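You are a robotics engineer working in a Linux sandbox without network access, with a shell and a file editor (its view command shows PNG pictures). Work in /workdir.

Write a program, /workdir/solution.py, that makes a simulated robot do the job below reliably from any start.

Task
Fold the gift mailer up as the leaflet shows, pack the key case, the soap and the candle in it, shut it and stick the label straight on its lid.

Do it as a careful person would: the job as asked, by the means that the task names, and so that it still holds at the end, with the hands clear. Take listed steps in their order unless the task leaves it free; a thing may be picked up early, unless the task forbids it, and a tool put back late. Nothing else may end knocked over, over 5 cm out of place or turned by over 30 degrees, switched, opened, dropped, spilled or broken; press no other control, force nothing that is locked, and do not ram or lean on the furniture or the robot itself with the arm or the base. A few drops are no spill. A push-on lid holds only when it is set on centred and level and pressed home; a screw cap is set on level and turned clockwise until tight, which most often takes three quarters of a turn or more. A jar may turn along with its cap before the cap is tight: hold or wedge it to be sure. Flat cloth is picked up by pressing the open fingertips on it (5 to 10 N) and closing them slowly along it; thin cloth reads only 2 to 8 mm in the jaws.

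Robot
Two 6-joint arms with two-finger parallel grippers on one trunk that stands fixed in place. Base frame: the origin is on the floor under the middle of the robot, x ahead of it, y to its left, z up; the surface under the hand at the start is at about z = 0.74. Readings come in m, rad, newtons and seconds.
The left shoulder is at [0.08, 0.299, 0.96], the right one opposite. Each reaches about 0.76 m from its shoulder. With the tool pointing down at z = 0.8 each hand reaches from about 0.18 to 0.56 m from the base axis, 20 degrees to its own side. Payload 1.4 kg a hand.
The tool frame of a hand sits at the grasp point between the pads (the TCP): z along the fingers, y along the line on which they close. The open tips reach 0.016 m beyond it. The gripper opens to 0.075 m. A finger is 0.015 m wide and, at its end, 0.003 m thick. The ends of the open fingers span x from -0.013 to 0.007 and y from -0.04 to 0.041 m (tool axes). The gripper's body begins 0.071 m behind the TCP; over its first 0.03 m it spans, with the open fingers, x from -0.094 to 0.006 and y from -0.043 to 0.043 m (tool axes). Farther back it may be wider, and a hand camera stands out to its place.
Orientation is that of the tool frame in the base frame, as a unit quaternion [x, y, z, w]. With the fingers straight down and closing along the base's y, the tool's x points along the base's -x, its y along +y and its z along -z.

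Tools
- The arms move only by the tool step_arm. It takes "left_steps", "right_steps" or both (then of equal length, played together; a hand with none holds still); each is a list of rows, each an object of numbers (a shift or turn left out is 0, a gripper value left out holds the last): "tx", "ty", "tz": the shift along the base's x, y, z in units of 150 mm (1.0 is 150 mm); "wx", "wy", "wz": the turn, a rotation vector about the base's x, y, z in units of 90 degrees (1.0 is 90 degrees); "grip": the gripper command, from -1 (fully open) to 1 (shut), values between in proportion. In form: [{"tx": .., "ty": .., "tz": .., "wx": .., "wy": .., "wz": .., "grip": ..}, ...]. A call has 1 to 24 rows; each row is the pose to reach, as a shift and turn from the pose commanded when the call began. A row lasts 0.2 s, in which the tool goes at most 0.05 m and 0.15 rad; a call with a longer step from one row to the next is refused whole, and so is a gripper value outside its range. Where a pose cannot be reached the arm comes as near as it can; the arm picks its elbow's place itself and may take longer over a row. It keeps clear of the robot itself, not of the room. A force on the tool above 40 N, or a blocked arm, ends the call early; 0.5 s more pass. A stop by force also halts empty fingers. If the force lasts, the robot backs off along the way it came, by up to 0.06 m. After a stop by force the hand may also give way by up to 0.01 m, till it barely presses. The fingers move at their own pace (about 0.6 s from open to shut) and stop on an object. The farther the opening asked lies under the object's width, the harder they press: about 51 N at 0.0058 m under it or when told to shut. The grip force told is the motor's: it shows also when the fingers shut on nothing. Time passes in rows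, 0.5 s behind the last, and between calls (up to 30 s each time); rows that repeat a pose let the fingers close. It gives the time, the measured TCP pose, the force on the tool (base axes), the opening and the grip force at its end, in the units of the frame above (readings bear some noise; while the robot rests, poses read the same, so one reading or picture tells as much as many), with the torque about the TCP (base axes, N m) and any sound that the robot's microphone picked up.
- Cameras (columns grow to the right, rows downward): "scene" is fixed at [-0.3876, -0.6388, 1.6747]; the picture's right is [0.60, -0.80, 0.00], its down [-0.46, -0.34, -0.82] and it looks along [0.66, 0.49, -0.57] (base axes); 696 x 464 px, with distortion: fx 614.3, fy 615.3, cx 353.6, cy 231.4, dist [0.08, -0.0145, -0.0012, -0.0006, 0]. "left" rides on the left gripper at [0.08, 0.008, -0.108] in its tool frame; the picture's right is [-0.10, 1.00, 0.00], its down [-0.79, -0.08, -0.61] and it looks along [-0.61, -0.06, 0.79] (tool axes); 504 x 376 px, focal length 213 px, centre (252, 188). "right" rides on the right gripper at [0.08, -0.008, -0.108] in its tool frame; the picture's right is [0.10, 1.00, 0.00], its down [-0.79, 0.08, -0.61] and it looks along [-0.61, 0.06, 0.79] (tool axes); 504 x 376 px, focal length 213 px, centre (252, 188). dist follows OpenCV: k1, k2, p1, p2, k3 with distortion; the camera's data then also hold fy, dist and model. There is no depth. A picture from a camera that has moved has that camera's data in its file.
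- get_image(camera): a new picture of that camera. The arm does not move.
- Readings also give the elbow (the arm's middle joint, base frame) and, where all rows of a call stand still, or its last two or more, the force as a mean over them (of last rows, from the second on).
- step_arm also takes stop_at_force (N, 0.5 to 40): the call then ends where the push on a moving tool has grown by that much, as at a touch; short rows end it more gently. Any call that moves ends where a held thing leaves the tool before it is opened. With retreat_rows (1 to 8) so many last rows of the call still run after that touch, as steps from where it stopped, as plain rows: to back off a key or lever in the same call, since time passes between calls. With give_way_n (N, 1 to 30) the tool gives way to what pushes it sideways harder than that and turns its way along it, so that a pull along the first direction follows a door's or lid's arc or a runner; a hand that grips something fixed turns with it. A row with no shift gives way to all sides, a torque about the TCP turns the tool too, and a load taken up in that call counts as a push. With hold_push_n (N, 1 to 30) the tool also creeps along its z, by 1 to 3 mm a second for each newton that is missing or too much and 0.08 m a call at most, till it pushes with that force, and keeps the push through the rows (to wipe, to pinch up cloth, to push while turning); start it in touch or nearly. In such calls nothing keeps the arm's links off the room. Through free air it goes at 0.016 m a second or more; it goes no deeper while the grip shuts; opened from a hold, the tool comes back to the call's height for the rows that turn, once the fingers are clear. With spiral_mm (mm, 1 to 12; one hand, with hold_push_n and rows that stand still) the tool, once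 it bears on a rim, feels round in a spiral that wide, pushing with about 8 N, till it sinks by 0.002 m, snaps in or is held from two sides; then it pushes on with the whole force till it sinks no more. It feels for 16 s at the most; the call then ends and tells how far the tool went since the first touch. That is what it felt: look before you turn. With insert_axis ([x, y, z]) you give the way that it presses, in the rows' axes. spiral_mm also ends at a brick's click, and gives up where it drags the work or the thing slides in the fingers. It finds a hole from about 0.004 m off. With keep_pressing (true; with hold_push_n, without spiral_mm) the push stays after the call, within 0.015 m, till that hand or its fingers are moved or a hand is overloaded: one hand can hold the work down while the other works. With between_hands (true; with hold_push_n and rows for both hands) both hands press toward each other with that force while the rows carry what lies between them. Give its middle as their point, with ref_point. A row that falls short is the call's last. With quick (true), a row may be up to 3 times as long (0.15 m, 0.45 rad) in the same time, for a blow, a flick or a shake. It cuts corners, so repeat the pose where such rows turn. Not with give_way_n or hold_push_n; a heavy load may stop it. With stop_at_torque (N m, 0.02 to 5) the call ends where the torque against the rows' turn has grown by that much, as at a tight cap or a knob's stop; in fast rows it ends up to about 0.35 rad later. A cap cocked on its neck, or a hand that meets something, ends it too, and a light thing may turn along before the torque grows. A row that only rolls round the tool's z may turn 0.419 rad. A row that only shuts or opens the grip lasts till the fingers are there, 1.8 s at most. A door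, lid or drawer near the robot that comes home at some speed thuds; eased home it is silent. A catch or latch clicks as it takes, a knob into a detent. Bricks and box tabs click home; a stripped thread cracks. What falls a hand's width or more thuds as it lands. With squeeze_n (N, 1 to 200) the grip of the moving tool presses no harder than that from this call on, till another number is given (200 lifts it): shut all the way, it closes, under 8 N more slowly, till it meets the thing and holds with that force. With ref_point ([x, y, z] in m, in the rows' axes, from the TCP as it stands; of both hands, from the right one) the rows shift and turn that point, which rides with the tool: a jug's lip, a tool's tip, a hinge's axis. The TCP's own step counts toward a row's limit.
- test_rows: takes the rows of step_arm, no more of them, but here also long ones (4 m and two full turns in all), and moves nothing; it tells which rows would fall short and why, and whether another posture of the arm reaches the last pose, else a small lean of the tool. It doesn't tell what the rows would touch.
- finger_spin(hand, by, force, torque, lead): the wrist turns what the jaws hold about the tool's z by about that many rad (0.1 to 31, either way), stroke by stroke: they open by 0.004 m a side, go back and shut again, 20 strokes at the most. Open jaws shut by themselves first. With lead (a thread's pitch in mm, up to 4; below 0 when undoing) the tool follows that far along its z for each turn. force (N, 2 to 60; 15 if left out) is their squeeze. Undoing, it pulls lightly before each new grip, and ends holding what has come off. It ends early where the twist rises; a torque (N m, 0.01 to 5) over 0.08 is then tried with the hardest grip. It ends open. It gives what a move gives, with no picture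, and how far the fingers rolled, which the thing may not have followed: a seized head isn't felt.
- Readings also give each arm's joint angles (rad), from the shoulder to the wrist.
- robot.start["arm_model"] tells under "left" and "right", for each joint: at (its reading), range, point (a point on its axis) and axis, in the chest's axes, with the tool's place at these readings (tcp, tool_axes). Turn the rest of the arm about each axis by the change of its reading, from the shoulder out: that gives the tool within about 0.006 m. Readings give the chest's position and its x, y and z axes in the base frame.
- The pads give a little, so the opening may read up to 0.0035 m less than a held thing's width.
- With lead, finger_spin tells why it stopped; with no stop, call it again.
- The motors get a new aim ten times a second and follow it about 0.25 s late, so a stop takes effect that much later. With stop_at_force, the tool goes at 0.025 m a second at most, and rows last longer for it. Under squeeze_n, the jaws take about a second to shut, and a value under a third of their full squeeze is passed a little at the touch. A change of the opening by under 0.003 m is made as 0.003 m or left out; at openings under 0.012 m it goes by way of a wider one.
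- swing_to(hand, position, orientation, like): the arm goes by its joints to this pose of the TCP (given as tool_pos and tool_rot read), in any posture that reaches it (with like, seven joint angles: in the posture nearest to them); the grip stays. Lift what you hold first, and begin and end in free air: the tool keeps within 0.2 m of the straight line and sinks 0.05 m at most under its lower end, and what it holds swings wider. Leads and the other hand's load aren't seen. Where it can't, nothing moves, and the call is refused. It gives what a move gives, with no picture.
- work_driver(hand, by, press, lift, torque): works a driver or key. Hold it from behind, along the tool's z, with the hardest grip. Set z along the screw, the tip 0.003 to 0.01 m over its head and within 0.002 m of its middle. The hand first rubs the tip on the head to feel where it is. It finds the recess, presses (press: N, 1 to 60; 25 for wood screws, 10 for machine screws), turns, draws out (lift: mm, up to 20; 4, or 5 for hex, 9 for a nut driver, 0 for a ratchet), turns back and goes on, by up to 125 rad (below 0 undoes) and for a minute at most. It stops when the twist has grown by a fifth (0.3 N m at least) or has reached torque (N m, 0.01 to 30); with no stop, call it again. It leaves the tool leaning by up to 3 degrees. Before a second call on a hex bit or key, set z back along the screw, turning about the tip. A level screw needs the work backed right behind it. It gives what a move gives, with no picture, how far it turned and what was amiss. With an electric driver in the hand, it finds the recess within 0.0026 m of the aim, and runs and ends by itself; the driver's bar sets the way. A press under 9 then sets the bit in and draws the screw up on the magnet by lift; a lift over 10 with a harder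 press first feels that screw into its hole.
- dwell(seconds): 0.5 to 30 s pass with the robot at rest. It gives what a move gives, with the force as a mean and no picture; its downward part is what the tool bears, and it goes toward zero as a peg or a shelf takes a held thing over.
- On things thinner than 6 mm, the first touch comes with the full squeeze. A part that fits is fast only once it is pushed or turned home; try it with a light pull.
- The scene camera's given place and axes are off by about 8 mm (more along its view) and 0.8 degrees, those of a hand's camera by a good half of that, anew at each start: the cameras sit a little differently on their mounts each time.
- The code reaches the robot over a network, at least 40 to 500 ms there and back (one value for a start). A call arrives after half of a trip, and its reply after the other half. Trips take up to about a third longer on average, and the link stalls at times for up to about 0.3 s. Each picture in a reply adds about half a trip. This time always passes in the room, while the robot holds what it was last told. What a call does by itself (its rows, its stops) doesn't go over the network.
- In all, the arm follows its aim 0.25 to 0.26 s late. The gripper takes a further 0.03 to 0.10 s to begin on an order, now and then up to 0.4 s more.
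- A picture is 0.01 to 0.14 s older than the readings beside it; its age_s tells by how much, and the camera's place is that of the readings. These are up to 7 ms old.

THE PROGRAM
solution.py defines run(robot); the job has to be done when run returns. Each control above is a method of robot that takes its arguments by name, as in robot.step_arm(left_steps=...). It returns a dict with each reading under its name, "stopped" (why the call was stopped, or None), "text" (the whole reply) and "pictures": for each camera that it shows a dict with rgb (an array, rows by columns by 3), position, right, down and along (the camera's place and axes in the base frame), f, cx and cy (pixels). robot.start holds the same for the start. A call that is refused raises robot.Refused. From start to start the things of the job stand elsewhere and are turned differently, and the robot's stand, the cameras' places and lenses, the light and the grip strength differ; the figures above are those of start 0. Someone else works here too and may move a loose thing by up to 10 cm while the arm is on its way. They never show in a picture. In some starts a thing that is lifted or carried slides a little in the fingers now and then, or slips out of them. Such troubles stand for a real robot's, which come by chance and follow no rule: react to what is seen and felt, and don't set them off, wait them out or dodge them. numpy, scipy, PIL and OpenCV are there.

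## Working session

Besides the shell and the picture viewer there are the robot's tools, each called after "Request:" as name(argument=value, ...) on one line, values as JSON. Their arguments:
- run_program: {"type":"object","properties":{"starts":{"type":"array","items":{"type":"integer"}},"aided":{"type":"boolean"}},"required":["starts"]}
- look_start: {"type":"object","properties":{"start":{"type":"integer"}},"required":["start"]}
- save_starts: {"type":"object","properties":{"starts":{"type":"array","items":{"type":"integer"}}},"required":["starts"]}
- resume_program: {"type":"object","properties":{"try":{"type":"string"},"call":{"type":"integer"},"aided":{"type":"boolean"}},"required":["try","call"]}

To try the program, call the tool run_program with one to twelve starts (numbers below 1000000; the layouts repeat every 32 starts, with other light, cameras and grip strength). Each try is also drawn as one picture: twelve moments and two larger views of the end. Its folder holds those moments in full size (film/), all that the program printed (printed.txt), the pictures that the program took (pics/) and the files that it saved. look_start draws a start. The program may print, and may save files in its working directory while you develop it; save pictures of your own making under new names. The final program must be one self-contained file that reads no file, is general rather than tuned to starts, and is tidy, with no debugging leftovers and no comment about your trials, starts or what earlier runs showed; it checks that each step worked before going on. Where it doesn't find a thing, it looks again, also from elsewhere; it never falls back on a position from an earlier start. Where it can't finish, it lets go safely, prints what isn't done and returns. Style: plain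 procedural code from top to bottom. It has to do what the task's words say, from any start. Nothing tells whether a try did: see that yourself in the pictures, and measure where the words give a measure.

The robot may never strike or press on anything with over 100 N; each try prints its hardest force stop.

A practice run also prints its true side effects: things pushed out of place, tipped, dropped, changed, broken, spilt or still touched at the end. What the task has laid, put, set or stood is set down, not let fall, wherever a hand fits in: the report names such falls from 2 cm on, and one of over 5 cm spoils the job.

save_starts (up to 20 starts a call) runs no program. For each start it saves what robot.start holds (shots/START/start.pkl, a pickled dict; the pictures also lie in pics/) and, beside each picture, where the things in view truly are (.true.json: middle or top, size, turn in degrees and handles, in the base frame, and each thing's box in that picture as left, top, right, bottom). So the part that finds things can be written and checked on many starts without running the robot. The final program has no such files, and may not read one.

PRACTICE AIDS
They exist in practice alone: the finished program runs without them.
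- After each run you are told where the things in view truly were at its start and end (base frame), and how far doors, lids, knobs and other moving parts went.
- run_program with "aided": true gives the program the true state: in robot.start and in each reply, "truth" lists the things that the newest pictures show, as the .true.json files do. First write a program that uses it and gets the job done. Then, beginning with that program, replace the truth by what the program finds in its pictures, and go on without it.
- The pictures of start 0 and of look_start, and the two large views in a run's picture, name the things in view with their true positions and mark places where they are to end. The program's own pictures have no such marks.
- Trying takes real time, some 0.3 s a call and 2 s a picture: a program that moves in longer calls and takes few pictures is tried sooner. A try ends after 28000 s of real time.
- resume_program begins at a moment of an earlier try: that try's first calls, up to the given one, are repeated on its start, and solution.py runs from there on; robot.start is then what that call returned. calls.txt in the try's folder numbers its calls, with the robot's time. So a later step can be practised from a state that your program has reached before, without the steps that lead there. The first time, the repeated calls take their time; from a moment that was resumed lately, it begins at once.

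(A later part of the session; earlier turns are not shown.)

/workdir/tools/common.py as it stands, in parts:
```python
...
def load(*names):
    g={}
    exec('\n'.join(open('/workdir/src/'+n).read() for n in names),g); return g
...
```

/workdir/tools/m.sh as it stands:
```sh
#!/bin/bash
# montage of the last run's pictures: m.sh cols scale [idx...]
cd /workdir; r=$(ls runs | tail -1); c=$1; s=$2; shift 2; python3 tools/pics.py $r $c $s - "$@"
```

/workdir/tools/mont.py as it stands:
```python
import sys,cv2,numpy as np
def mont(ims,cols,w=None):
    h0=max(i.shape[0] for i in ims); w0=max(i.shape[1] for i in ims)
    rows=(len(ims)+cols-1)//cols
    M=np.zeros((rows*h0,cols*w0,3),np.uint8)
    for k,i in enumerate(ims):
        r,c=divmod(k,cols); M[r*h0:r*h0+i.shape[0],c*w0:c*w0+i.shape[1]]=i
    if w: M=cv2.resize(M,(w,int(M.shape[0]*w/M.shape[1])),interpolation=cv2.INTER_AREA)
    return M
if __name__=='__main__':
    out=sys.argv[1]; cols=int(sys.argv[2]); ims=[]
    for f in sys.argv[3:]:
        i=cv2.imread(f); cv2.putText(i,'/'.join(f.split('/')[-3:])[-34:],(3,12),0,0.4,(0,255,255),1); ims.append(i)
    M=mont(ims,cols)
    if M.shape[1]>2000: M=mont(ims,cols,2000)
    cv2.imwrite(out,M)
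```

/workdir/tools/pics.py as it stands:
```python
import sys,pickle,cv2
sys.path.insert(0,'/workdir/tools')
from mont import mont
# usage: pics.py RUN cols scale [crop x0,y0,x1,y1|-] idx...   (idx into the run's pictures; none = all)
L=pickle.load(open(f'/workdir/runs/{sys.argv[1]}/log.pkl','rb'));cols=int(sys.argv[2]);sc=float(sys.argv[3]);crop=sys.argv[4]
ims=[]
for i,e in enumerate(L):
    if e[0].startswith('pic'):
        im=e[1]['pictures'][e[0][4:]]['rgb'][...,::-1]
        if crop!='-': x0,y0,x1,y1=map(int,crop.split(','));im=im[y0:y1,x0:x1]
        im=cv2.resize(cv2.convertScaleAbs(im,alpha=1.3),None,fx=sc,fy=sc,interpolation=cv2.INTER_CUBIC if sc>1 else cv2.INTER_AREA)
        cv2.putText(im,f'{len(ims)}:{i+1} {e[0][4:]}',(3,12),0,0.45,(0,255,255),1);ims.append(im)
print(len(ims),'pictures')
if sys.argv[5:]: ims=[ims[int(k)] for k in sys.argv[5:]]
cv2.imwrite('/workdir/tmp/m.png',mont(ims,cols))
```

```bash
cd /workdir; tools/m.sh 3 1.0 0 1 2; python3 - <<'E'
import pickle,sys
sys.path.insert(0,'/workdir/tools')
from common import *
g=load('kin.py','calib.py')
L=pickle.load(open('/workdir/runs/029_start9/log.pkl','rb'))
for i in range(48,62):
    e=L[i]
    if e[0]!='step': continue
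    r=e[1];g['est']['x']=e[3];t={k['name']:k for k in r['truth']}
    print(i+1,[np.round(g['apply'](g['true_tool'](h,np.delete(r[h+'_joint angles'],2)),g['TIP'])*1000) for h in('left','right')],[t.get('gift mailer'+n,{}).get('centre') for n in(' left inner wall',' front wall',' tuck flap')],r['left_opening'],r['stopped'])
E
```

```text
8 pictures
51 [array([392., 239., 779.]), array([ 298., -114.,  871.])] [[0.365, 0.228, 0.773], None, None] 0.002 None
53 [array([456., 242., 910.]), array([320., -47., 938.])] [[0.43, 0.235, 0.913], [0.336, 0.045, 0.886], None] 0.002 None
56 [array([456., 242., 910.]), array([344., -15., 918.])] [[0.43, 0.235, 0.913], [0.336, 0.045, 0.886], None] 0.002 None
59 [array([456., 242., 910.]), array([348., -16., 922.])] [[0.43, 0.235, 0.913], [0.336, 0.045, 0.886], None] 0.002 None
62 [array([455., 242., 910.]), array([348., -16., 922.])] [[0.427, 0.233, 0.892], [0.326, 0.056, 0.823], None] 0.03 None
```

View /workdir/tmp/m.png

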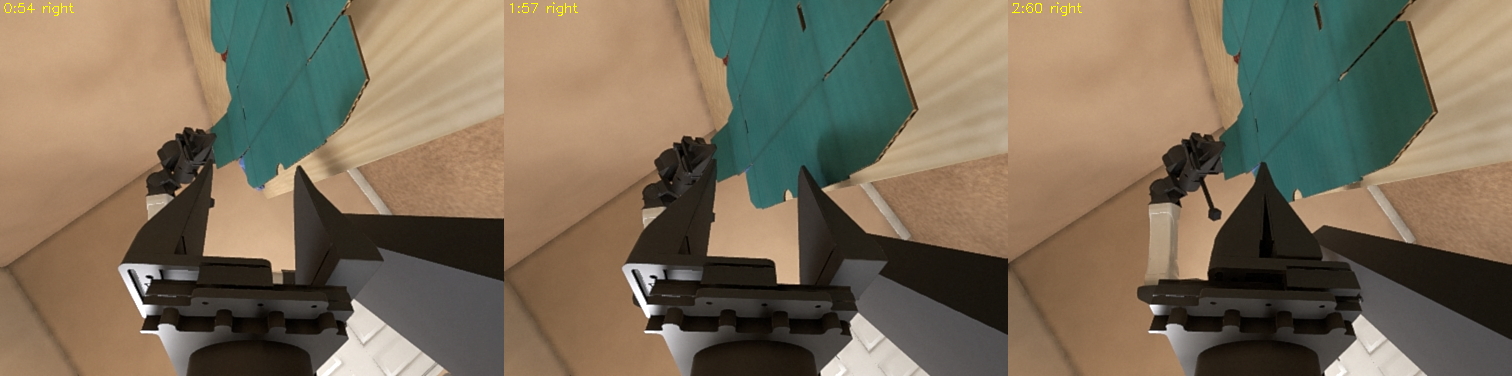

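```bash
cd /workdir && ls -la . src tools && wc -l src/*.py tools/*
```

```text
.:
total 96
drwxr-xr-x 10 agent agent  4096 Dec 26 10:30 .
drwxr-xr-x 22 root  root   4096 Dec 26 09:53 ..
drwxr-xr-x  2 agent agent  4096 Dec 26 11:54 __pycache__
drwxr-xr-x  2 agent agent  4096 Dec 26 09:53 pics
drwxr-xr-x 32 agent agent  4096 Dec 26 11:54 runs
drwxr-xr-x 34 agent agent  4096 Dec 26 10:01 shots
-rw-r--r--  1 agent agent 49247 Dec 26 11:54 solution.py
drwxr-xr-x  2 agent agent  4096 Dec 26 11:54 src
drwxr-xr-x  3 agent agent  4096 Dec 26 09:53 start0
drwxr-xr-x  2 agent agent  4096 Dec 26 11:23 tmp
drwxr-xr-x  2 agent agent  4096 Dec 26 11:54 tools

src:
total 92
drwxr-xr-x  2 agent agent  4096 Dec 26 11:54 .
drwxr-xr-x 10 agent agent  4096 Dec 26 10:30 ..
-rw-r--r--  1 agent agent  2038 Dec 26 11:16 box.py
-rw-r--r--  1 agent agent 10207 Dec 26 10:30 calib.py
-rw-r--r--  1 agent agent  3736 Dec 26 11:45 dev.py
-rw-r--r--  1 agent agent  2691 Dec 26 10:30 kin.py
-rw-r--r--  1 agent agent  5833 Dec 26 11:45 mot.py
-rw-r--r--  1 agent agent  4775 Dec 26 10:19 mot0.py
-rw-r--r--  1 agent agent  2147 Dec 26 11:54 p1.py
-rw-r--r--  1 agent agent   547 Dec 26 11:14 p2.py
-rw-r--r--  1 agent agent   870 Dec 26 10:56 p3.py
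-rw-r--r--  1 agent agent 22595 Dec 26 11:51 saved.py
-rw-r--r--  1 agent agent  5186 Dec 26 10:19 vis0.py

tools:
total 68
drwxr-xr-x  2 agent agent 4096 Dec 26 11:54 .
drwxr-xr-x 10 agent agent 4096 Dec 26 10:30 ..
-rwxr-xr-x  1 agent agent  159 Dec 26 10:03 b.sh
-rw-r--r--  1 agent agent 7237 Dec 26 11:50 body.py
-rw-r--r--  1 agent agent 1432 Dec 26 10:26 calib1.py
-rw-r--r--  1 agent agent 2275 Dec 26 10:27 calib2.py
-rw-r--r--  1 agent agent 2627 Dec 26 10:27 calib3.py
-rw-r--r--  1 agent agent  282 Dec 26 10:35 ck.py
-rw-r--r--  1 agent agent 2015 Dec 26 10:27 common.py
-rw-r--r--  1 agent agent 2187 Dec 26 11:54 dry.py
-rw-r--r--  1 agent agent 1229 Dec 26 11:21 layouts.py
-rwxr-xr-x  1 agent agent  171 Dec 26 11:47 m.sh
-rw-r--r--  1 agent agent  717 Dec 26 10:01 mont.py
-rw-r--r--  1 agent agent  869 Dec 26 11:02 pics.py
-rw-r--r--  1 agent agent  860 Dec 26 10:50 stiff.py
-rw-r--r--  1 agent agent  830 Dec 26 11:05 tr.py
   27 src/box.py
  172 src/calib.py
   66 src/dev.py
   68 src/kin.py
  114 src/mot.py
  102 src/mot0.py
   32 src/p1.py
    9 src/p2.py
   15 src/p3.py
    1 src/saved.py
   86 src/vis0.py
    3 tools/b.sh
  117 tools/body.py
   22 tools/calib1.py
   35 tools/calib2.py
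   37 tools/calib3.py
    5 tools/ck.py
   32 tools/common.py
   42 tools/dry.py
   18 tools/layouts.py
    3 tools/m.sh
   16 tools/mont.py
   15 tools/pics.py
   17 tools/stiff.py
   13 tools/tr.py
 1067 total
```

```bash
cd /workdir && cat src/mot.py src/dev.py src/p1.py src/box.py
```

```text
CHECK = False
state = {"robot": None, "now": None, "aim": {}}
def reading(hand):
    r = state["now"]
    return pose(r[hand + "_tool_pos"], Rot.from_quat(r[hand + "_tool_rot"]).as_matrix())
def where(hand):
    return true_tool(hand, ik(hand, reading(hand)))
def aimed(hand):
    return true_tool(hand, ik(hand, state["aim"][hand]))
def tip(T):
    return apply(T, TIP)
def shift(T, d):
    return pose(T[:3, 3] + d, T[:3, :3])
def tool(at, toward, lean, heading, point=TIP):
    R = rot([np.sin(np.radians(toward)), -np.cos(np.radians(toward)), 0], lean) @ rot(EZ, heading) @ frame(-EZ, -EX)
    return pose(np.asarray(at) - R @ point, R)
def begin(robot):
    state["robot"] = robot; state["now"] = robot.start
    for h in SIDE:
        state["aim"][h] = reading(h)
        est["mount"][h] = inv(reading(h)) @ given_camera(robot.start["pictures"][h])
def between(A, B, t):
    v = Rot.from_matrix(B[:3, :3] @ A[:3, :3].T).as_rotvec()
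    return pose(A[:3, 3] + t * (B[:3, 3] - A[:3, 3]), Rot.from_rotvec(v * t).as_matrix() @ A[:3, :3])
def gap(A, B):
    return np.linalg.norm(B[:3, 3] - A[:3, 3]), np.linalg.norm(Rot.from_matrix(B[:3, :3] @ A[:3, :3].T).as_rotvec())
def dense(starts, ways, step, turn):
    out = {h: [] for h in ways}; at = dict(starts)
    for k in range(max(len(w) for w in ways.values())):
        to = {h: w[min(k, len(w) - 1)] for h, w in ways.items()}
        n = max(1, *(int(np.ceil(max(d / step, a / turn))) for d, a in (gap(at[h], to[h]) for h in ways)))
        for h in ways:
            out[h] += [between(at[h], to[h], (i + 1) / n) for i in range(n)]
        at = to
    return out
def rows_to(hand, path, grip=None):
    A = state["aim"][hand]; rows = []
    for B in path:
        t = (B[:3, 3] - A[:3, 3]) / 0.15; w = Rot.from_matrix(B[:3, :3] @ A[:3, :3].T).as_rotvec() / (np.pi / 2)
        rows.append(dict(zip(["tx", "ty", "tz", "wx", "wy", "wz"], map(float, [*t, *w]))))
        if grip is not None: rows[-1]["grip"] = float(grip)
    return rows
def command_for(hand, T):
    q = motor_angles(hand, T)
    if q is None: raise RuntimeError(f"{hand} hand cannot reach {np.round(tip(T), 3)}")
    if (q < Q_LOW).any() or (q > Q_HIGH).any(): print("JOINT LIMIT", hand, np.round(q, 2).tolist())
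    return fk(hand, np.clip(q, Q_LOW, Q_HIGH))
def play(paths, grips, options):
    aim = state["aim"]
    for i in range(0, len(next(iter(paths.values()))), 24):
        part = {h: [aim[h]] + p[i:i + 24] for h, p in paths.items()}
        rows = {h + "_steps": rows_to(h, p[1:], grips.get(h)) for h, p in part.items()}
        if CHECK:
            t = state["robot"].test_rows(**rows); note("test", t)
            if "fall short" in t["text"]: print("SHORT", len(LOG), t["text"][:260].replace("\n", " "))
        r = state["robot"].step_arm(**rows, **options)
        state["now"] = r
        for h, p in part.items():
            aim[h] = p[-1]
            if r["stopped"] and "row's line" in r["stopped"]:
                k = int(r["stopped"].split("row ")[1].split()[0]); d = p[k][:3, 3] - p[k - 1][:3, 3]
                aim[h] = between(p[k - 1], p[k], (reading(h)[:3, 3] - p[k - 1][:3, 3]) @ d / (d @ d) if d @ d > 1e-10 else 1)
            elif r["stopped"]:
                print("STOPPED", r["stopped"]); aim[h] = reading(h)
        note("step", r)
        if r["stopped"]: break
    return r
def move(left=None, right=None, grips=None, step=0.04, turn=0.13, **options):
    ways = {h: w if isinstance(w, list) else [w] for h, w in (("left", left), ("right", right)) if w is not None}
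    for h in grips or {}:
        ways.setdefault(h, [aimed(h)])
    paths = dense({h: aimed(h) for h in ways}, ways, step, turn)
    return play({h: [command_for(h, T) for T in p] for h, p in paths.items()}, grips or {}, options)
def picture(name):
    r = state["robot"].get_image(camera=name)
    note("pic " + name, r)
    return prepare(name, r["pictures"][name], state["now"])

def on_box(x, y, z):
    return apply(box_pose(), np.array([x, y, z]) / 1000)
def box_yaw():
    return np.degrees(est["x"][PART["box"]][2])
def facing(at, push, back, side, flip, point=None):
    """Hand pose whose jaw line points along the azimuth push (mailer frame), leaning back from it and sideways."""
    n = rot(EZ, push + box_yaw()) @ EX; e = np.cross(EZ, n)
    R = rot(e, -back) @ rot(n, side) @ frame(-EZ, e * flip)
    if point is None:
        point = np.array([0.006 if R[2, 0] < 0 else -0.005, 0.002 * np.sign(R[:, 1] @ n), 0.016])
    return pose(np.asarray(at) - R @ point, R)
def swing(hand, T):
    C = command_for(hand, T)
    state["now"] = state["robot"].swing_to(hand=hand, position=C[:3, 3].tolist(), orientation=Rot.from_matrix(C[:3, :3]).as_quat().tolist())
    state["aim"][hand] = C; note("step", state["now"])

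HAND = {1: "right", -1: "left"}
def hand(s, at, cam, lean=0, tilt=0, point=(1, 0, 16)):
    """Pose that puts a point of the hand at a place in the mailer's frame (mm), told for the right hand and mirrored for the left.
    The camera's side faces the azimuth cam; the hand leans toward that side, then tilts toward its +y finger."""
    R = frame(-EZ, rot(EZ, cam) @ EX) @ rot(EX, tilt) @ rot(EY, -lean)
    T = pose((np.asarray(at, float) - R @ point) / 1000, R)
    return box_pose() @ np.diag([s, 1, 1, 1]) @ T @ np.diag([1, s, 1, 1])
def jaws(mm):
    return 1 - mm / 37.5
def go(s, path, opening=None, **options):
    return move(**{HAND[s]: path}, grips=None if opening is None else {HAND[s]: jaws(opening)}, **options)
def sincos(deg):
    return np.sin(np.radians(deg)), np.cos(np.radians(deg))
def about(point, axis, deg):
    R = rot(axis, deg); p = np.asarray(point, float)
    return pose(p - R @ p, R)
def place(x, y, yaw):
    return pose([x, y, TABLE], rot(EZ, yaw))
def assume(B):
    est["x"][PART["box"]] = [B[0, 3], B[1, 3], np.arctan2(B[1, 0], B[0, 0])]
import pickle, copy
LOG = []
np.set_printoptions(precision=1, suppress=True, linewidth=200)
def note(tag, r):
    LOG.append((tag, dict(r), copy.deepcopy(state["aim"]), est["x"].copy(), copy.deepcopy(est)))
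def save():
    pickle.dump(LOG, open("log.pkl", "wb"))
def show(h, tag=""):
    B = inv(box_pose()); r = state["now"]
    print(f"{tag} #{len(LOG)} {h[0]} tip={apply(B, tip(where(h)))*1000} aim={apply(B, tip(aimed(h)))*1000} F={np.array(r[h+'_wrist_force'])@B[:3,:3].T} o={r[h+'_opening']}")
def truth(*cams):
    out = {}
    for c in cams:
        p = picture(c)
        for t in LOG[-1][1].get("truth", []): out[t["name"]] = t
    m = out.get("gift mailer", {})
    ab = lambda n: "".join(w[0] for w in n.split()[2:])
    print("   truth", m.get("centre"), m.get("yaw"), m.get("tilt"), {ab(n): t["now"] for n, t in sorted(out.items()) if "now" in t and abs(t["now"]) > 0.4})
    return p
def W(x, y, z):
    return apply(box_pose(), np.array([x, y, z]) / 1000)
def restore(robot):
    import base64, zlib
    aim, e, n = pickle.loads(zlib.decompress(base64.b64decode(SAVED)))
    state.update(robot=robot, now=robot.start, aim=aim); est.update(e); LOG.extend([("old", {}, aim, e["x"], e)] * n)
def wait(s):
    state["now"] = state["robot"].dwell(seconds=s); note("step", state["now"])
def first_look():
    park = {h: tool([0.22, 0.45 * s, 0.98], 0, 0, 20 * s) for h, s in SIDE.items()}
    pics = {h: [prepare(h, state["now"]["pictures"][h], state["now"])] for h in SIDE}
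    move(**park); p = picture("scene")
    b, share = match_blank([p], np.array([0.42, 0.03]), 0.25, np.arange(0, 360, 4))
    i = PART["box"]; est["x"][i] = b; est["P"][i, i] = np.array([0.02, 0.02, 0.04]) ** 2
    views = [p]
    for h, s in SIDE.items():
        c = np.array([min(b[0], 0.42), b[1], 0])
        for d, toward, lean, heading in [((0, 0.06, 0.89), -30, 15, -30), ((-0.02, 0.05, 0.82), -90, 35, 20), ((0, 0.03, 0.83), -40, 25, -100)]:
            move(**{h: tool(c + np.array(d) * [1, s, 1], toward * s, lean, heading * s)})
            pics[h].append(picture(h))
        move(**{h: park[h]})
        print(fit_mount(h, pics[h]), end=" ")
        views += pics[h][1:]
    for p in views: print(np.round(fit_flat(p) or 0, 1), end="")
    print(est["x"][i] * [1000, 1000, 57.3])
def mark(name):
    wait(0.5); print("MARK", name, len(LOG))
def spot(h, point, tag=""):
    B = inv(box_pose()); r = state["now"]
    print(f"{tag} {h[0]} pt={apply(B, apply(where(h), point))*1000} aim={apply(B, apply(aimed(h), point))*1000} F={np.array(r[h+'_wrist_force'])@B[:3,:3].T}", end=" ")
def at(s, point=(1, 0, 16), tag=""):
    spot(HAND[s], np.array(point) * [1, s, 1] / 1000, tag)
def ang(*names):
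    t = {k["name"][12:]: k for k in state["now"].get("truth", [])}
    print("<" + " ".join(str(t.get(n, {}).get("now")) for n in names) + ">", end=" ")
def brief(s, point=(1, 0, 16)):
    B = inv(box_pose()); h = HAND[s]; p = apply(B, apply(where(h), np.array(point) * [1, s, 1] / 1000)) * 1000
    F = B[:3, :3] @ state["now"][h + "_wrist_force"]
    print("(%.0f %.1f %.1f|%.0f %.0f %.0f)" % (*p, *F), end="")
def flap(s):
    n = HAND[s]; t = {k["name"][12:]: k for k in state["now"].get("truth", [])}
    a = [t.get(n + k, {}).get("now", np.nan) for k in (" outer wall", " wall top", " inner wall")]
    print("<%.1f %.1f %.1f z=%.1f>" % (*a, np.sin(np.radians(np.cumsum(a))) @ [69, 6.8, 67.4]), end=" ")
def base():
    t = {k["name"]: k for k in state["now"].get("truth", [])}; m = t.get("gift mailer", {})
    ab = lambda n: "".join(w[0] for w in n.split()[2:])
    print("[", m.get("centre"), m.get("yaw"), m.get("tilt"), " ".join("%s=%.0f" % (ab(n), k["now"]) for n, k in sorted(t.items()) if "now" in k and abs(k["now"]) > 1.5), "]")
def run(robot):
  try:
    restore(robot); globals()["CHECK"] = True
    back = lambda b: about([0, .0515, .0014], [-1, 0, 0], b)
    def held(M, f, B=None):
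        B0 = box_pose()
        return (B0 if B is None else B) @ M @ about([0, -.0515, .0014], [-1, 0, 0], f) @ inv(B0) @ hand(1, (50, -99.5, 1.4), 0, 42, 90)
    A = hand(-1, (200.5, 22, 38.8), -90, 20, -56)
    B0 = box_pose(); B1 = place(0.39, 0.04, -85); A = B1 @ inv(B0) @ A
    go(-1, A, step=0.015); assume(B1); base()
    M = about([.055, .283, 0], [-1, 0, 0], 27) @ about([.231, 0, 0], [0, 1, 0], 4); M[2, 3] -= apply(M, [.055, .283, 0])[2]
    G = held(M, 13) @ pose([0, 0.008, 0], np.eye(3)); back_off = pose([0, 0, -0.045], np.eye(3))
    move(left=B1 @ M @ inv(B1) @ A, right=G @ back_off, grips={"right": jaws(60)}, step=0.015); base(); picture("right")
    go(1, G, step=0.01); picture("right")
    go(1, held(M, 11), 0); base(); print(state["now"]["right_opening"]); picture("right")
    A = aimed("left"); go(-1, A, 30); go(-1, [A @ back_off, shift(A @ back_off, [0, 0, 0.03])]); base()
    B2 = place(0.39, 0.03, -105)
    go(1, [held(about([.055, .283, 0], [-1, 0, 0], 6), 55), held(np.eye(4), 70, place(0.395, 0.035, -90)), held(np.eye(4), 70, B2)], step=0.015, turn=0.08); assume(B2); picture("scene"); base()
    pin = lambda z: hand(-1, (-5, 88, z), 0, 35, -5)
    go(-1, [pin(100), pin(20)], 0); picture("left"); go(-1, pin(-4), step=0.006); brief(-1); mark("pinned")
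    for b, f in ((15, 58), (30, 45), (48, 27), (65, 10)):
        go(1, held(back(b), f), step=0.008); brief(1); brief(-1); base()
    picture("scene")
    go(-1, [pin(15), hand(-1, (100, 95, 50), 0, 35, -5), hand(-1, (290, 70, 60), 0, 35, 5), hand(-1, (300, -30, 130), -30, 25, 10)]); base()
    for b, f in ((85, 8), (106, 6), (90, 10)):
        go(1, held(back(b), f), step=0.008); brief(1); base()
    picture("scene")
    go(1, [held(back(b), f) for b, f in ((60, 20), (30, 45), (0, 70))], step=0.01); base()
    for f in (90, 105, 90):
        go(1, held(np.eye(4), f), step=0.008, turn=0.06); brief(1); base()
    go(1, held(np.eye(4), 90), 30); picture("scene"); base()
  finally: save()

# Panels of the blank in the mailer's frame (mm; x to its right, y toward the lid): parent, crease, outline.
PANELS = {"base": (None, None, [(88.2, -51.5), (88.2, 51.5), (-88.2, 51.5), (-88.2, -51.5)]),
          "front": ("base", (0, -51.5), [(85, -120.4), (85, -51.5), (-85, -51.5), (-85, -120.4)]),
          "back": ("base", (0, 51.5), [(85, 51.5), (85, 120.4), (-85, 120.4), (-85, 51.5)]),
          "lid": ("back", (0, 120.4), [(77.5, 120.4), (77.5, 220), (-77.5, 220), (-77.5, 120.4)]),
          "tuck": ("lid", (0, 220), [(72.2, 220), (72.2, 263.4), (67.6, 275.7), (55.3, 283.2), (-55.3, 283.2), (-67.6, 275.7), (-72.2, 263.4), (-72.2, 220)])}
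for side, s in (("left", -1), ("right", 1)):
    for name, parent, crease, outline in (
            ("front ear", "front", 85, [(85, -118.6), (107.6, -116.9), (132.2, -102.5), (132.2, -58), (130, -53), (85, -53)]),
            ("back ear", "back", 85, [(85, 53), (130, 53), (132.2, 58), (132.2, 102.5), (107.6, 116.9), (85, 118.6)]),
            ("outer", "base", 88.2, [(88.2, -52.3), (157.3, -52.3), (157.3, 52.3), (88.2, 52.3)]),
            ("top", side + " outer", 157.3, [(157.3, -48.8), (164.1, -48.8), (164.1, 48.8), (157.3, 48.8)]),
            ("inner", side + " top", 164.1, [(164.1, -48.6), (231.5, -45.7), (231.5, 45.7), (164.1, 48.6)]),
            ("wing", "lid", 77.5, [(77.5, 123.2), (91.6, 126.6), (106.2, 133.8), (122.3, 147.7), (136.8, 166.5), (136.8, 192.7), (77.5, 213.8)])):
        PANELS[side + " " + name] = (parent, (crease * s, 0), [(x * s, y) for x, y in outline[::s]])
CREASE_Z = 0.0014
def panel_poses(folds):
    """Where each panel's flat coordinates lie in the mailer's frame when the creases are bent by these angles."""
    out = {}
    for name, (parent, crease, _) in PANELS.items():
        out[name] = np.eye(4)
        if parent:
            p = np.array([crease[0] / 1000, crease[1] / 1000, CREASE_Z])
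            R = rot(np.cross([*crease, 0], EZ), folds.get(name, 0))
            out[name] = out[parent] @ pose(p - R @ p, R)
    return out
```

```bash
cd /workdir && cat src/kin.py src/calib.py
```

```text
import numpy as np, cv2
from scipy.spatial.transform import Rotation as Rot

SIDE = {"left": 1.0, "right": -1.0}
Q_LOW = np.array([-2.583, -1.536, 0.035, -1.536, 0.035, -2.059])
Q_HIGH = np.array([3.019, 2.059, 3.054, 1.536, 3.107, 2.059])
Q_REF = np.array([0, 0, np.pi / 2, 0, np.pi / 2, 0])
EX, EY, EZ = np.eye(3)

def unit(v):
    v = np.asarray(v, float)
    return v / np.linalg.norm(v)

def rot(axis, deg):
    return cv2.Rodrigues(unit(axis) * np.radians(deg))[0]

def pose(p, R):
    T = np.eye(4); T[:3, :3] = R; T[:3, 3] = p
    return T

def inv(T):
    return pose(-T[:3, :3].T @ T[:3, 3], T[:3, :3].T)

def apply(T, pts):
    return np.asarray(pts, float) @ T[:3, :3].T + T[:3, 3]

def frame(z, x):
    z = unit(z); x = np.asarray(x, float); x = unit(x - z * (x @ z))
    return np.column_stack([x, np.cross(z, x), z])

def joint_lines(hand):
    s = SIDE[hand]; y = 0.3 * s
    pts = np.array([[0.06, y, 0.96], [0.08, y, 0.96], [0.08, y, 1.224], [0.325, y, 1.284], [0.399, y, 1.284], [0.399, y, 1.284]])
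    axes = np.array([[0, 0, -s], [0, 1, 0], [0, 1, 0], [0, 1, 0], [0, 0, s], [-s, 0, 0]], float)
    return pts, axes

def fk(hand, q, full=False):
    pts, axes = joint_lines(hand)
    T = np.eye(4); P = []; A = []
    for i in range(6):
        p = apply(T, pts[i]); a = T[:3, :3] @ axes[i]; P.append(p); A.append(a)
        r = cv2.Rodrigues(a * (q[i] - Q_REF[i]))[0]
        T = pose(p - r @ p, r) @ T
    T = T @ np.array([[0, 0, 1, 0.5653], [0, 1, 0, 0.3 * SIDE[hand]], [-1, 0, 0, 1.240], [0, 0, 0, 1]])
    return (T, np.array(P), np.array(A)) if full else T

def ik(hand, T):
    s = SIDE[hand]; p = T[:3, 3]; x, z = T[:3, 0], T[:3, 2]
    w = p - 0.1663 * z - 0.044 * x - [0.06, 0.3 * s, 0.96]
    yaw = np.arctan2(w[1], w[0])
    er = np.array([np.cos(yaw), np.sin(yaw), 0]); et = np.cross(EZ, er)
    bend = np.arcsin(np.clip(z @ et, -1, 1))
    pitch = np.arctan2(-z[2], z @ er)
    if pitch < -np.pi / 2: pitch += 2 * np.pi
    r = np.hypot(w[0], w[1]) - 0.02 - 0.074 * np.cos(pitch); h = w[2] + 0.074 * np.sin(pitch)
    a, b = 0.264, np.hypot(0.245, 0.06); d = np.hypot(r, h)
    c = (a * a + d * d - b * b) / (2 * a * d)
    if abs(c) > 1: return None
    q2 = np.arctan2(r, h) - np.arccos(c)
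    fore = np.arctan2(-(h - a * np.cos(q2)), r - a * np.sin(q2)) + np.arctan2(0.06, 0.245)
    if fore < -np.pi: fore += 2 * np.pi
    x0 = -np.sin(pitch) * er - np.cos(pitch) * EZ
    roll = np.arctan2(np.cross(x0, x) @ z, x0 @ x)
    return np.array([-s * yaw, q2, fore - q2 + np.pi / 2, pitch - fore, np.pi / 2 + s * bend, -s * roll])

def margin(hand, T):
    q = ik(hand, T)
    return -9.0 if q is None else float(min((q - Q_LOW).min(), (Q_HIGH - q).min()))
from scipy import ndimage
TABLE = 0.74
CARD = 0.0026
TIP = np.array([0.001, 0, 0.016])
FINGER = np.array([(6.1, 56.9, -40.1), (6.7, 44.6, -12.5), (7.2, 40.8, 6.4), (5.7, 40.2, 15.9), (5.0, 37.8, 15.9), (-5.2, 37.7, 16.1), (-18.8, 38.1, 3.5), (-34.3, 38.7, -17.7)]) / 1000
PART = {"left": np.arange(0, 24), "right": np.arange(24, 48), "scene": np.arange(48, 54), "box": np.arange(54, 57)}
ARM_MEAN = np.r_[np.zeros(12), 0, 0.0006, 0.0001, 0.002, 0.001, 0, 0.0016, 0, -0.0013, 0, -0.008, 0]
ARM_SPREAD = np.r_[0.02, 0.02, 0.02, 0.035, 0.03, 0.04, 0.003, 0.003, 0.005, 0.006, 0.006, 0.006, 1e-5, 0.0004, 0.0008, 0.002, 0.002, 1e-5, 0.005, 0.003, 0.002, 0.009, 0.005, 0.001]
PLAY = np.array([0.002, 0.001, 0.001, 0.002, 0.003, 0.004])
est = {"x": np.r_[ARM_MEAN, ARM_MEAN, np.zeros(9)], "P": np.diag(np.r_[ARM_SPREAD, ARM_SPREAD, 0.008, 0.008, 0.014, 0.01, 0.01, 0.01, 1, 1, 1] ** 2), "mount": {}}

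def twist(v):
    return pose(v[:3], cv2.Rodrigues(np.asarray(v[3:], float))[0])
def untwist(T):
    return np.r_[T[:3, 3], Rot.from_matrix(T[:3, :3]).as_rotvec()]
def weight_torques(hand, q):
    T, P, A = fk(hand, q, True)
    at = np.array([(P[1] + P[2]) / 2, (P[2] + P[3]) / 2, 0.3 * P[3] + 0.7 * P[4], apply(T, [-0.044, 0, -0.15]), apply(T, [-0.04, 0, -0.085])])
    w = 9.81 * np.array([1.47, 0.98, 0.47, 0.4, 0.7])
    out = np.zeros(6)
    for i in range(1, 6):
        arm = w[i - 1:] @ (at[i - 1:] - P[i])
        out[i] = arm[0] * A[i][1] - arm[1] * A[i][0]
    return out
def foot_error(hand, a):
    foot = pose([0.06, 0.3 * SIDE[hand], 0.96], np.eye(3))
    return foot @ twist(a[18:24]) @ inv(foot)
def true_tool(hand, q, x=None):
    a = (est["x"] if x is None else x)[PART[hand]]
    return foot_error(hand, a) @ fk(hand, q + a[:6] + a[12:18] * weight_torques(hand, q))
def motor_angles(hand, T):
    a = est["x"][PART[hand]]
    q = ik(hand, inv(foot_error(hand, a)) @ T)
    return None if q is None else q - a[:6] - a[12:18] * weight_torques(hand, q)
def box_pose(x=None):
    b = (est["x"] if x is None else x)[PART["box"]]
    return twist([b[0], b[1], TABLE, 0, 0, b[2]])
def camera(p, x=None):
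    x = est["x"] if x is None else x
    if p["name"] == "scene":
        return given_camera(p) @ twist(x[PART["scene"]])
    return true_tool(p["name"], p["q"], x) @ est["mount"][p["name"]] @ twist(x[PART[p["name"]]][6:12])
def given_camera(p):
    return pose(p["position"], frame(p["along"], p["right"]))
def project(p, C, pts):
    v = apply(inv(C), pts); z = np.maximum(v[..., 2], 1e-3)
    x, y = v[..., 0] / z, v[..., 1] / z
    if "dist" in p:
        k1, k2, p1, p2, k3 = p["dist"]; r2 = np.minimum(x * x + y * y, 1.5); g = 1 + r2 * (k1 + r2 * (k2 + r2 * k3))
        x, y = x * g + 2 * p1 * x * y + p2 * (r2 + 2 * x * x), y * g + p1 * (r2 + 2 * y * y) + 2 * p2 * x * y
    return np.stack([x * p["f"] + p["cx"], y * p.get("fy", p["f"]) + p["cy"]], -1)
def sample(img, uv, fill=np.nan):
    return ndimage.map_coordinates(img, [uv[..., 1], uv[..., 0]], order=1, cval=fill)
def prepare(name, raw, readings):
    p = dict(raw, name=name)
    if name != "scene":
        p["q"] = np.delete(readings[name + "_joint angles"], 2); p["opening"] = readings[name + "_opening"]
    rgb = cv2.GaussianBlur(p["rgb"].astype(np.float32), (0, 0), 0.6)
    cool = 0.6 * rgb[..., 1] + 0.4 * rgb[..., 2]
    p["cool"] = cool - rgb[..., 0]; p["teal"] = p["cool"] / (cool + rgb[..., 0] + 10); p["grey"] = rgb.mean(2)
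    return p
def top_view(p, C, img, xs, ys, z):
    X, Y = np.meshgrid(xs, ys, indexing="ij"); W = np.dstack([X, Y, X * 0 + z])
    out = sample(img, project(p, C, W)); out[apply(inv(C), W)[..., 2] < 0.03] = np.nan
    return out
def across(p, C, pts, tangents):
    uv = project(p, C, pts); t = project(p, C, pts + tangents * 1e-3) - uv
    t /= np.linalg.norm(t, axis=1)[:, None] + 1e-12
    return uv, np.c_[-t[:, 1], t[:, 0]]
def kalman(J, miss, R):
    K = est["P"] @ J.T @ np.linalg.inv(J @ est["P"] @ J.T + R)
    est["x"] = est["x"] + K @ miss
    P = est["P"] - K @ J @ est["P"]; est["P"] = (P + P.T) / 2
def box_may_move(shift, turn):
    i = PART["box"]; est["P"][i, i] += np.array([shift, shift, np.radians(turn)]) ** 2

def fit_mount(hand, pics):
    p = pics[0]; cover = np.mean([np.abs(k["cool"]) for k in pics], 0); C0 = est["mount"][hand]
    pts, tan = [], []
    for s in (1, -1):
        G = FINGER * [1, s, 1]
        for a, b, n in zip(G, G[1:], (8, 8, 8, 2, 3, 8, 8)):
            pts += [a + (b - a) * (i + 0.5) / n for i in range(n)]; tan += [unit(b - a) * s] * n
    pts, tan = np.array(pts), np.array(tan)
    uv, nv = across(p, C0, pts, tan)
    grid = np.array([(a, b) for a in range(-18, 19) for b in range(-18, 19)])
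    score = np.clip(sample(cover, uv + grid[:, None] + 3 * nv, 0) - sample(cover, uv + grid[:, None] - 3 * nv, 0), -15, 15).sum(1)
    m = np.r_[-grid[score.argmax()] * 0.15 / p["f"], 0, 0, 0, 0]; prior = 1 / ARM_SPREAD[6:12] ** 2
    for reach in (5, 4, 3, 2.5):
        uv, nv = across(p, C0 @ twist(m), pts, tan)
        v = sample(cover, uv[:, None] + np.linspace(-reach, reach, 21)[None, :, None] * nv[:, None], 0)
        low, high = v[:, :2].mean(1), v[:, -2:].mean(1)
        off = (0.5 - np.clip((v - low[:, None]) / (high - low + 1e-6)[:, None], 0, 1).mean(1)) * 2.1 * reach
        w = ((high > low + 12) & (low < 0.45 * high)) / (1 + (3 * off / reach) ** 2)
        J = np.stack([((project(p, C0 @ twist(m + e * 1e-5), pts) - uv) * nv).sum(1) / 1e-5 for e in np.eye(6)], 1)
        H = J.T @ (J * w[:, None]) + np.diag(prior)
        m = m + np.linalg.solve(H, J.T @ (w * off) - prior * m)
    if w.sum() < 30:
        return False
    i = PART[hand][6:12]; est["x"][i] = m; est["P"][np.ix_(i, i)] = np.linalg.inv(H)
    return True

HALF = np.array([(0, -109.6), (8.0, -112.6), (11.2, -120.4), (85, -120.4), (85, -118.6), (107.6, -116.9), (132.2, -102.5), (132.2, -58), (130, -53),
    (157.6, -52.3), (157.4, -48.8), (231.5, -45.7), (231.5, 45.7), (157.4, 48.8), (157.6, 52.3), (130, 53), (132.2, 58), (132.2, 102.5), (107.6, 116.9),
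    (85, 118.3), (85, 120.4), (78.7, 123.4), (91.6, 126.6), (106.2, 133.8), (122.3, 147.7), (136.8, 166.5), (136.8, 192.7), (77.9, 213.8), (78, 220),
    (72.3, 220), (72.1, 263.4), (67.6, 275.7), (55.3, 283.2), (0, 283.2)]) / 1000
BLANK = np.vstack([HALF, HALF[-2:0:-1] * [-1, 1]])
def match_blank(views, centre, span, yaws):
    """Best (x, y, yaw) of the flat blank in the pictures, and the share of its area that is seen to be card."""
    res = 0.004; n = 75; m = int(span / res)
    xs = centre[0] + res * np.arange(-n - m, n + m + 1); ys = centre[1] + res * np.arange(-n - m, n + m + 1)
    vote = 0
    for p in views:
        t = top_view(p, camera(p), p["teal"], xs, ys, TABLE + CARD); vote = vote + (t > 0.12) * 1.0 - (t < -0.1)
    vote = np.clip(vote, -1, 1).astype(np.float32); best = (-1, None)
    for yaw in yaws:
        shape = np.zeros((2 * n + 1, 2 * n + 1), np.float32)
        cv2.fillPoly(shape, [np.round((BLANK @ rot(EZ, yaw)[:2, :2].T / res + n)[:, ::-1] * 8).astype(np.int32)], 1, shift=3)
        score = cv2.matchTemplate(vote, shape, cv2.TM_CCORR) / shape.sum()
        if score.max() > best[0]:
            best = (score.max(), np.r_[centre[:2] + (np.array(np.unravel_index(score.argmax(), score.shape)) - m) * res, np.radians(yaw)])
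    return best[1], best[0]
def edge_samples(poly, step):
    P, T = [], []
    for a, b in zip(poly, np.roll(poly, -1, 0)):
        L = np.linalg.norm(b - a)
        if L < 0.0075: continue
        n = max(1, int((L - 0.004) / step)); d = (b - a) / L
        P += [a + d * (0.002 + (i + 0.5) / n * (L - 0.004)) for i in range(n)]; T += [d] * n
    return np.array(P), np.array(T)
def find_edges(p, uv, nv, reach):
    s = np.arange(-reach - 3, reach + 3.01, 0.5); k = 5
    at = uv[:, None] + s[None, :, None] * nv[:, None]
    t = sample(p["teal"], at); cool = np.nan_to_num(sample(p["cool"], at))
    good = (t[:, :-2 * k] > 0.12) & (t[:, 2 * k:] < -0.1)
    score = np.where(good, np.nan_to_num(t[:, k - 1:-k - 1] - t[:, k + 1:-k + 1]) * (1 - 0.3 * np.abs(s[k:-k]) / reach), 0)
    j = score.argmax(1) + k
    seg = cool[np.arange(len(uv))[:, None], j[:, None] + np.arange(-k, k + 1)]
    high, low = seg[:, :2].mean(1), seg[:, -2:].mean(1)
    return s[j] - 2.75 + 0.5 * np.clip((seg - low[:, None]) / (high - low + 1e-6)[:, None], 0, 1).sum(1), score.max(1) > 0.03
def view_model(p):
    """The camera in the mailer's frame, how it depends on the estimate, and the scatter that the joints' play adds."""
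    def seen(x, pic=p): return inv(box_pose(x)) @ camera(pic, x)
    C = seen(est["x"]); J = np.zeros((6, len(est["x"]))); R = np.diag([2e-4] * 3 + [5e-4] * 3) ** 2
    for i in np.r_[PART[p["name"]], PART["box"]]:
        x = est["x"].copy(); x[i] += 1e-5; J[:, i] = untwist(inv(C) @ seen(x)) / 1e-5
    if p["name"] != "scene":
        Jq = J[:, PART[p["name"]][:6]] * PLAY; R = R + Jq @ Jq.T
    return C, J, R
def fit_flat(p, search=True):
    C0, Jx, R = view_model(p); C = C0
    if search:
        b = est["x"][PART["box"]]
        found, share = match_blank([p], b, 0.06, np.degrees(b[2]) + np.arange(-10, 11, 2))
        if share < 0.1: return None
        C = inv(twist([*found[:2], TABLE, 0, 0, found[2]])) @ camera(p)
    P, T = edge_samples(BLANK, 0.004); P = np.c_[P, np.full(len(P), CARD)]; T = np.c_[T, np.zeros(len(T))]
    prior = np.linalg.inv(Jx @ est["P"] @ Jx.T + R); m = untwist(inv(C0) @ C)
    for reach in (14, 10, 6, 4, 3, 3):
        C = C0 @ twist(m); uv, nv = across(p, C, P, T)
        off, ok = find_edges(p, uv, nv, reach); ok &= apply(inv(C), P)[:, 2] > 0.03
        if ok.sum() < 25: return None
        J = np.stack([((project(p, C0 @ twist(m + e * 1e-5), P) - uv) * nv).sum(1) / 1e-5 for e in np.eye(6)], 1)[ok]; off = off[ok]; d = np.zeros(6)
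        for _ in range(5):
            w = 1 / (1 + ((off - J @ d) / max(0.5, reach / 5)) ** 2)
            H = J.T @ (J * w[:, None]) / 0.5 ** 2
            d = np.linalg.solve(H + prior, J.T @ (w * off) / 0.5 ** 2 - prior @ m)
        m = m + d
    if w.sum() < 25 or w.mean() < 0.6: return None
    Hi = np.linalg.inv(H + 1e-4 * prior)
    kalman(Jx, m + Hi @ prior @ m, Hi + R)
    return w.sum(), w.mean(), float(m @ prior @ m)
```

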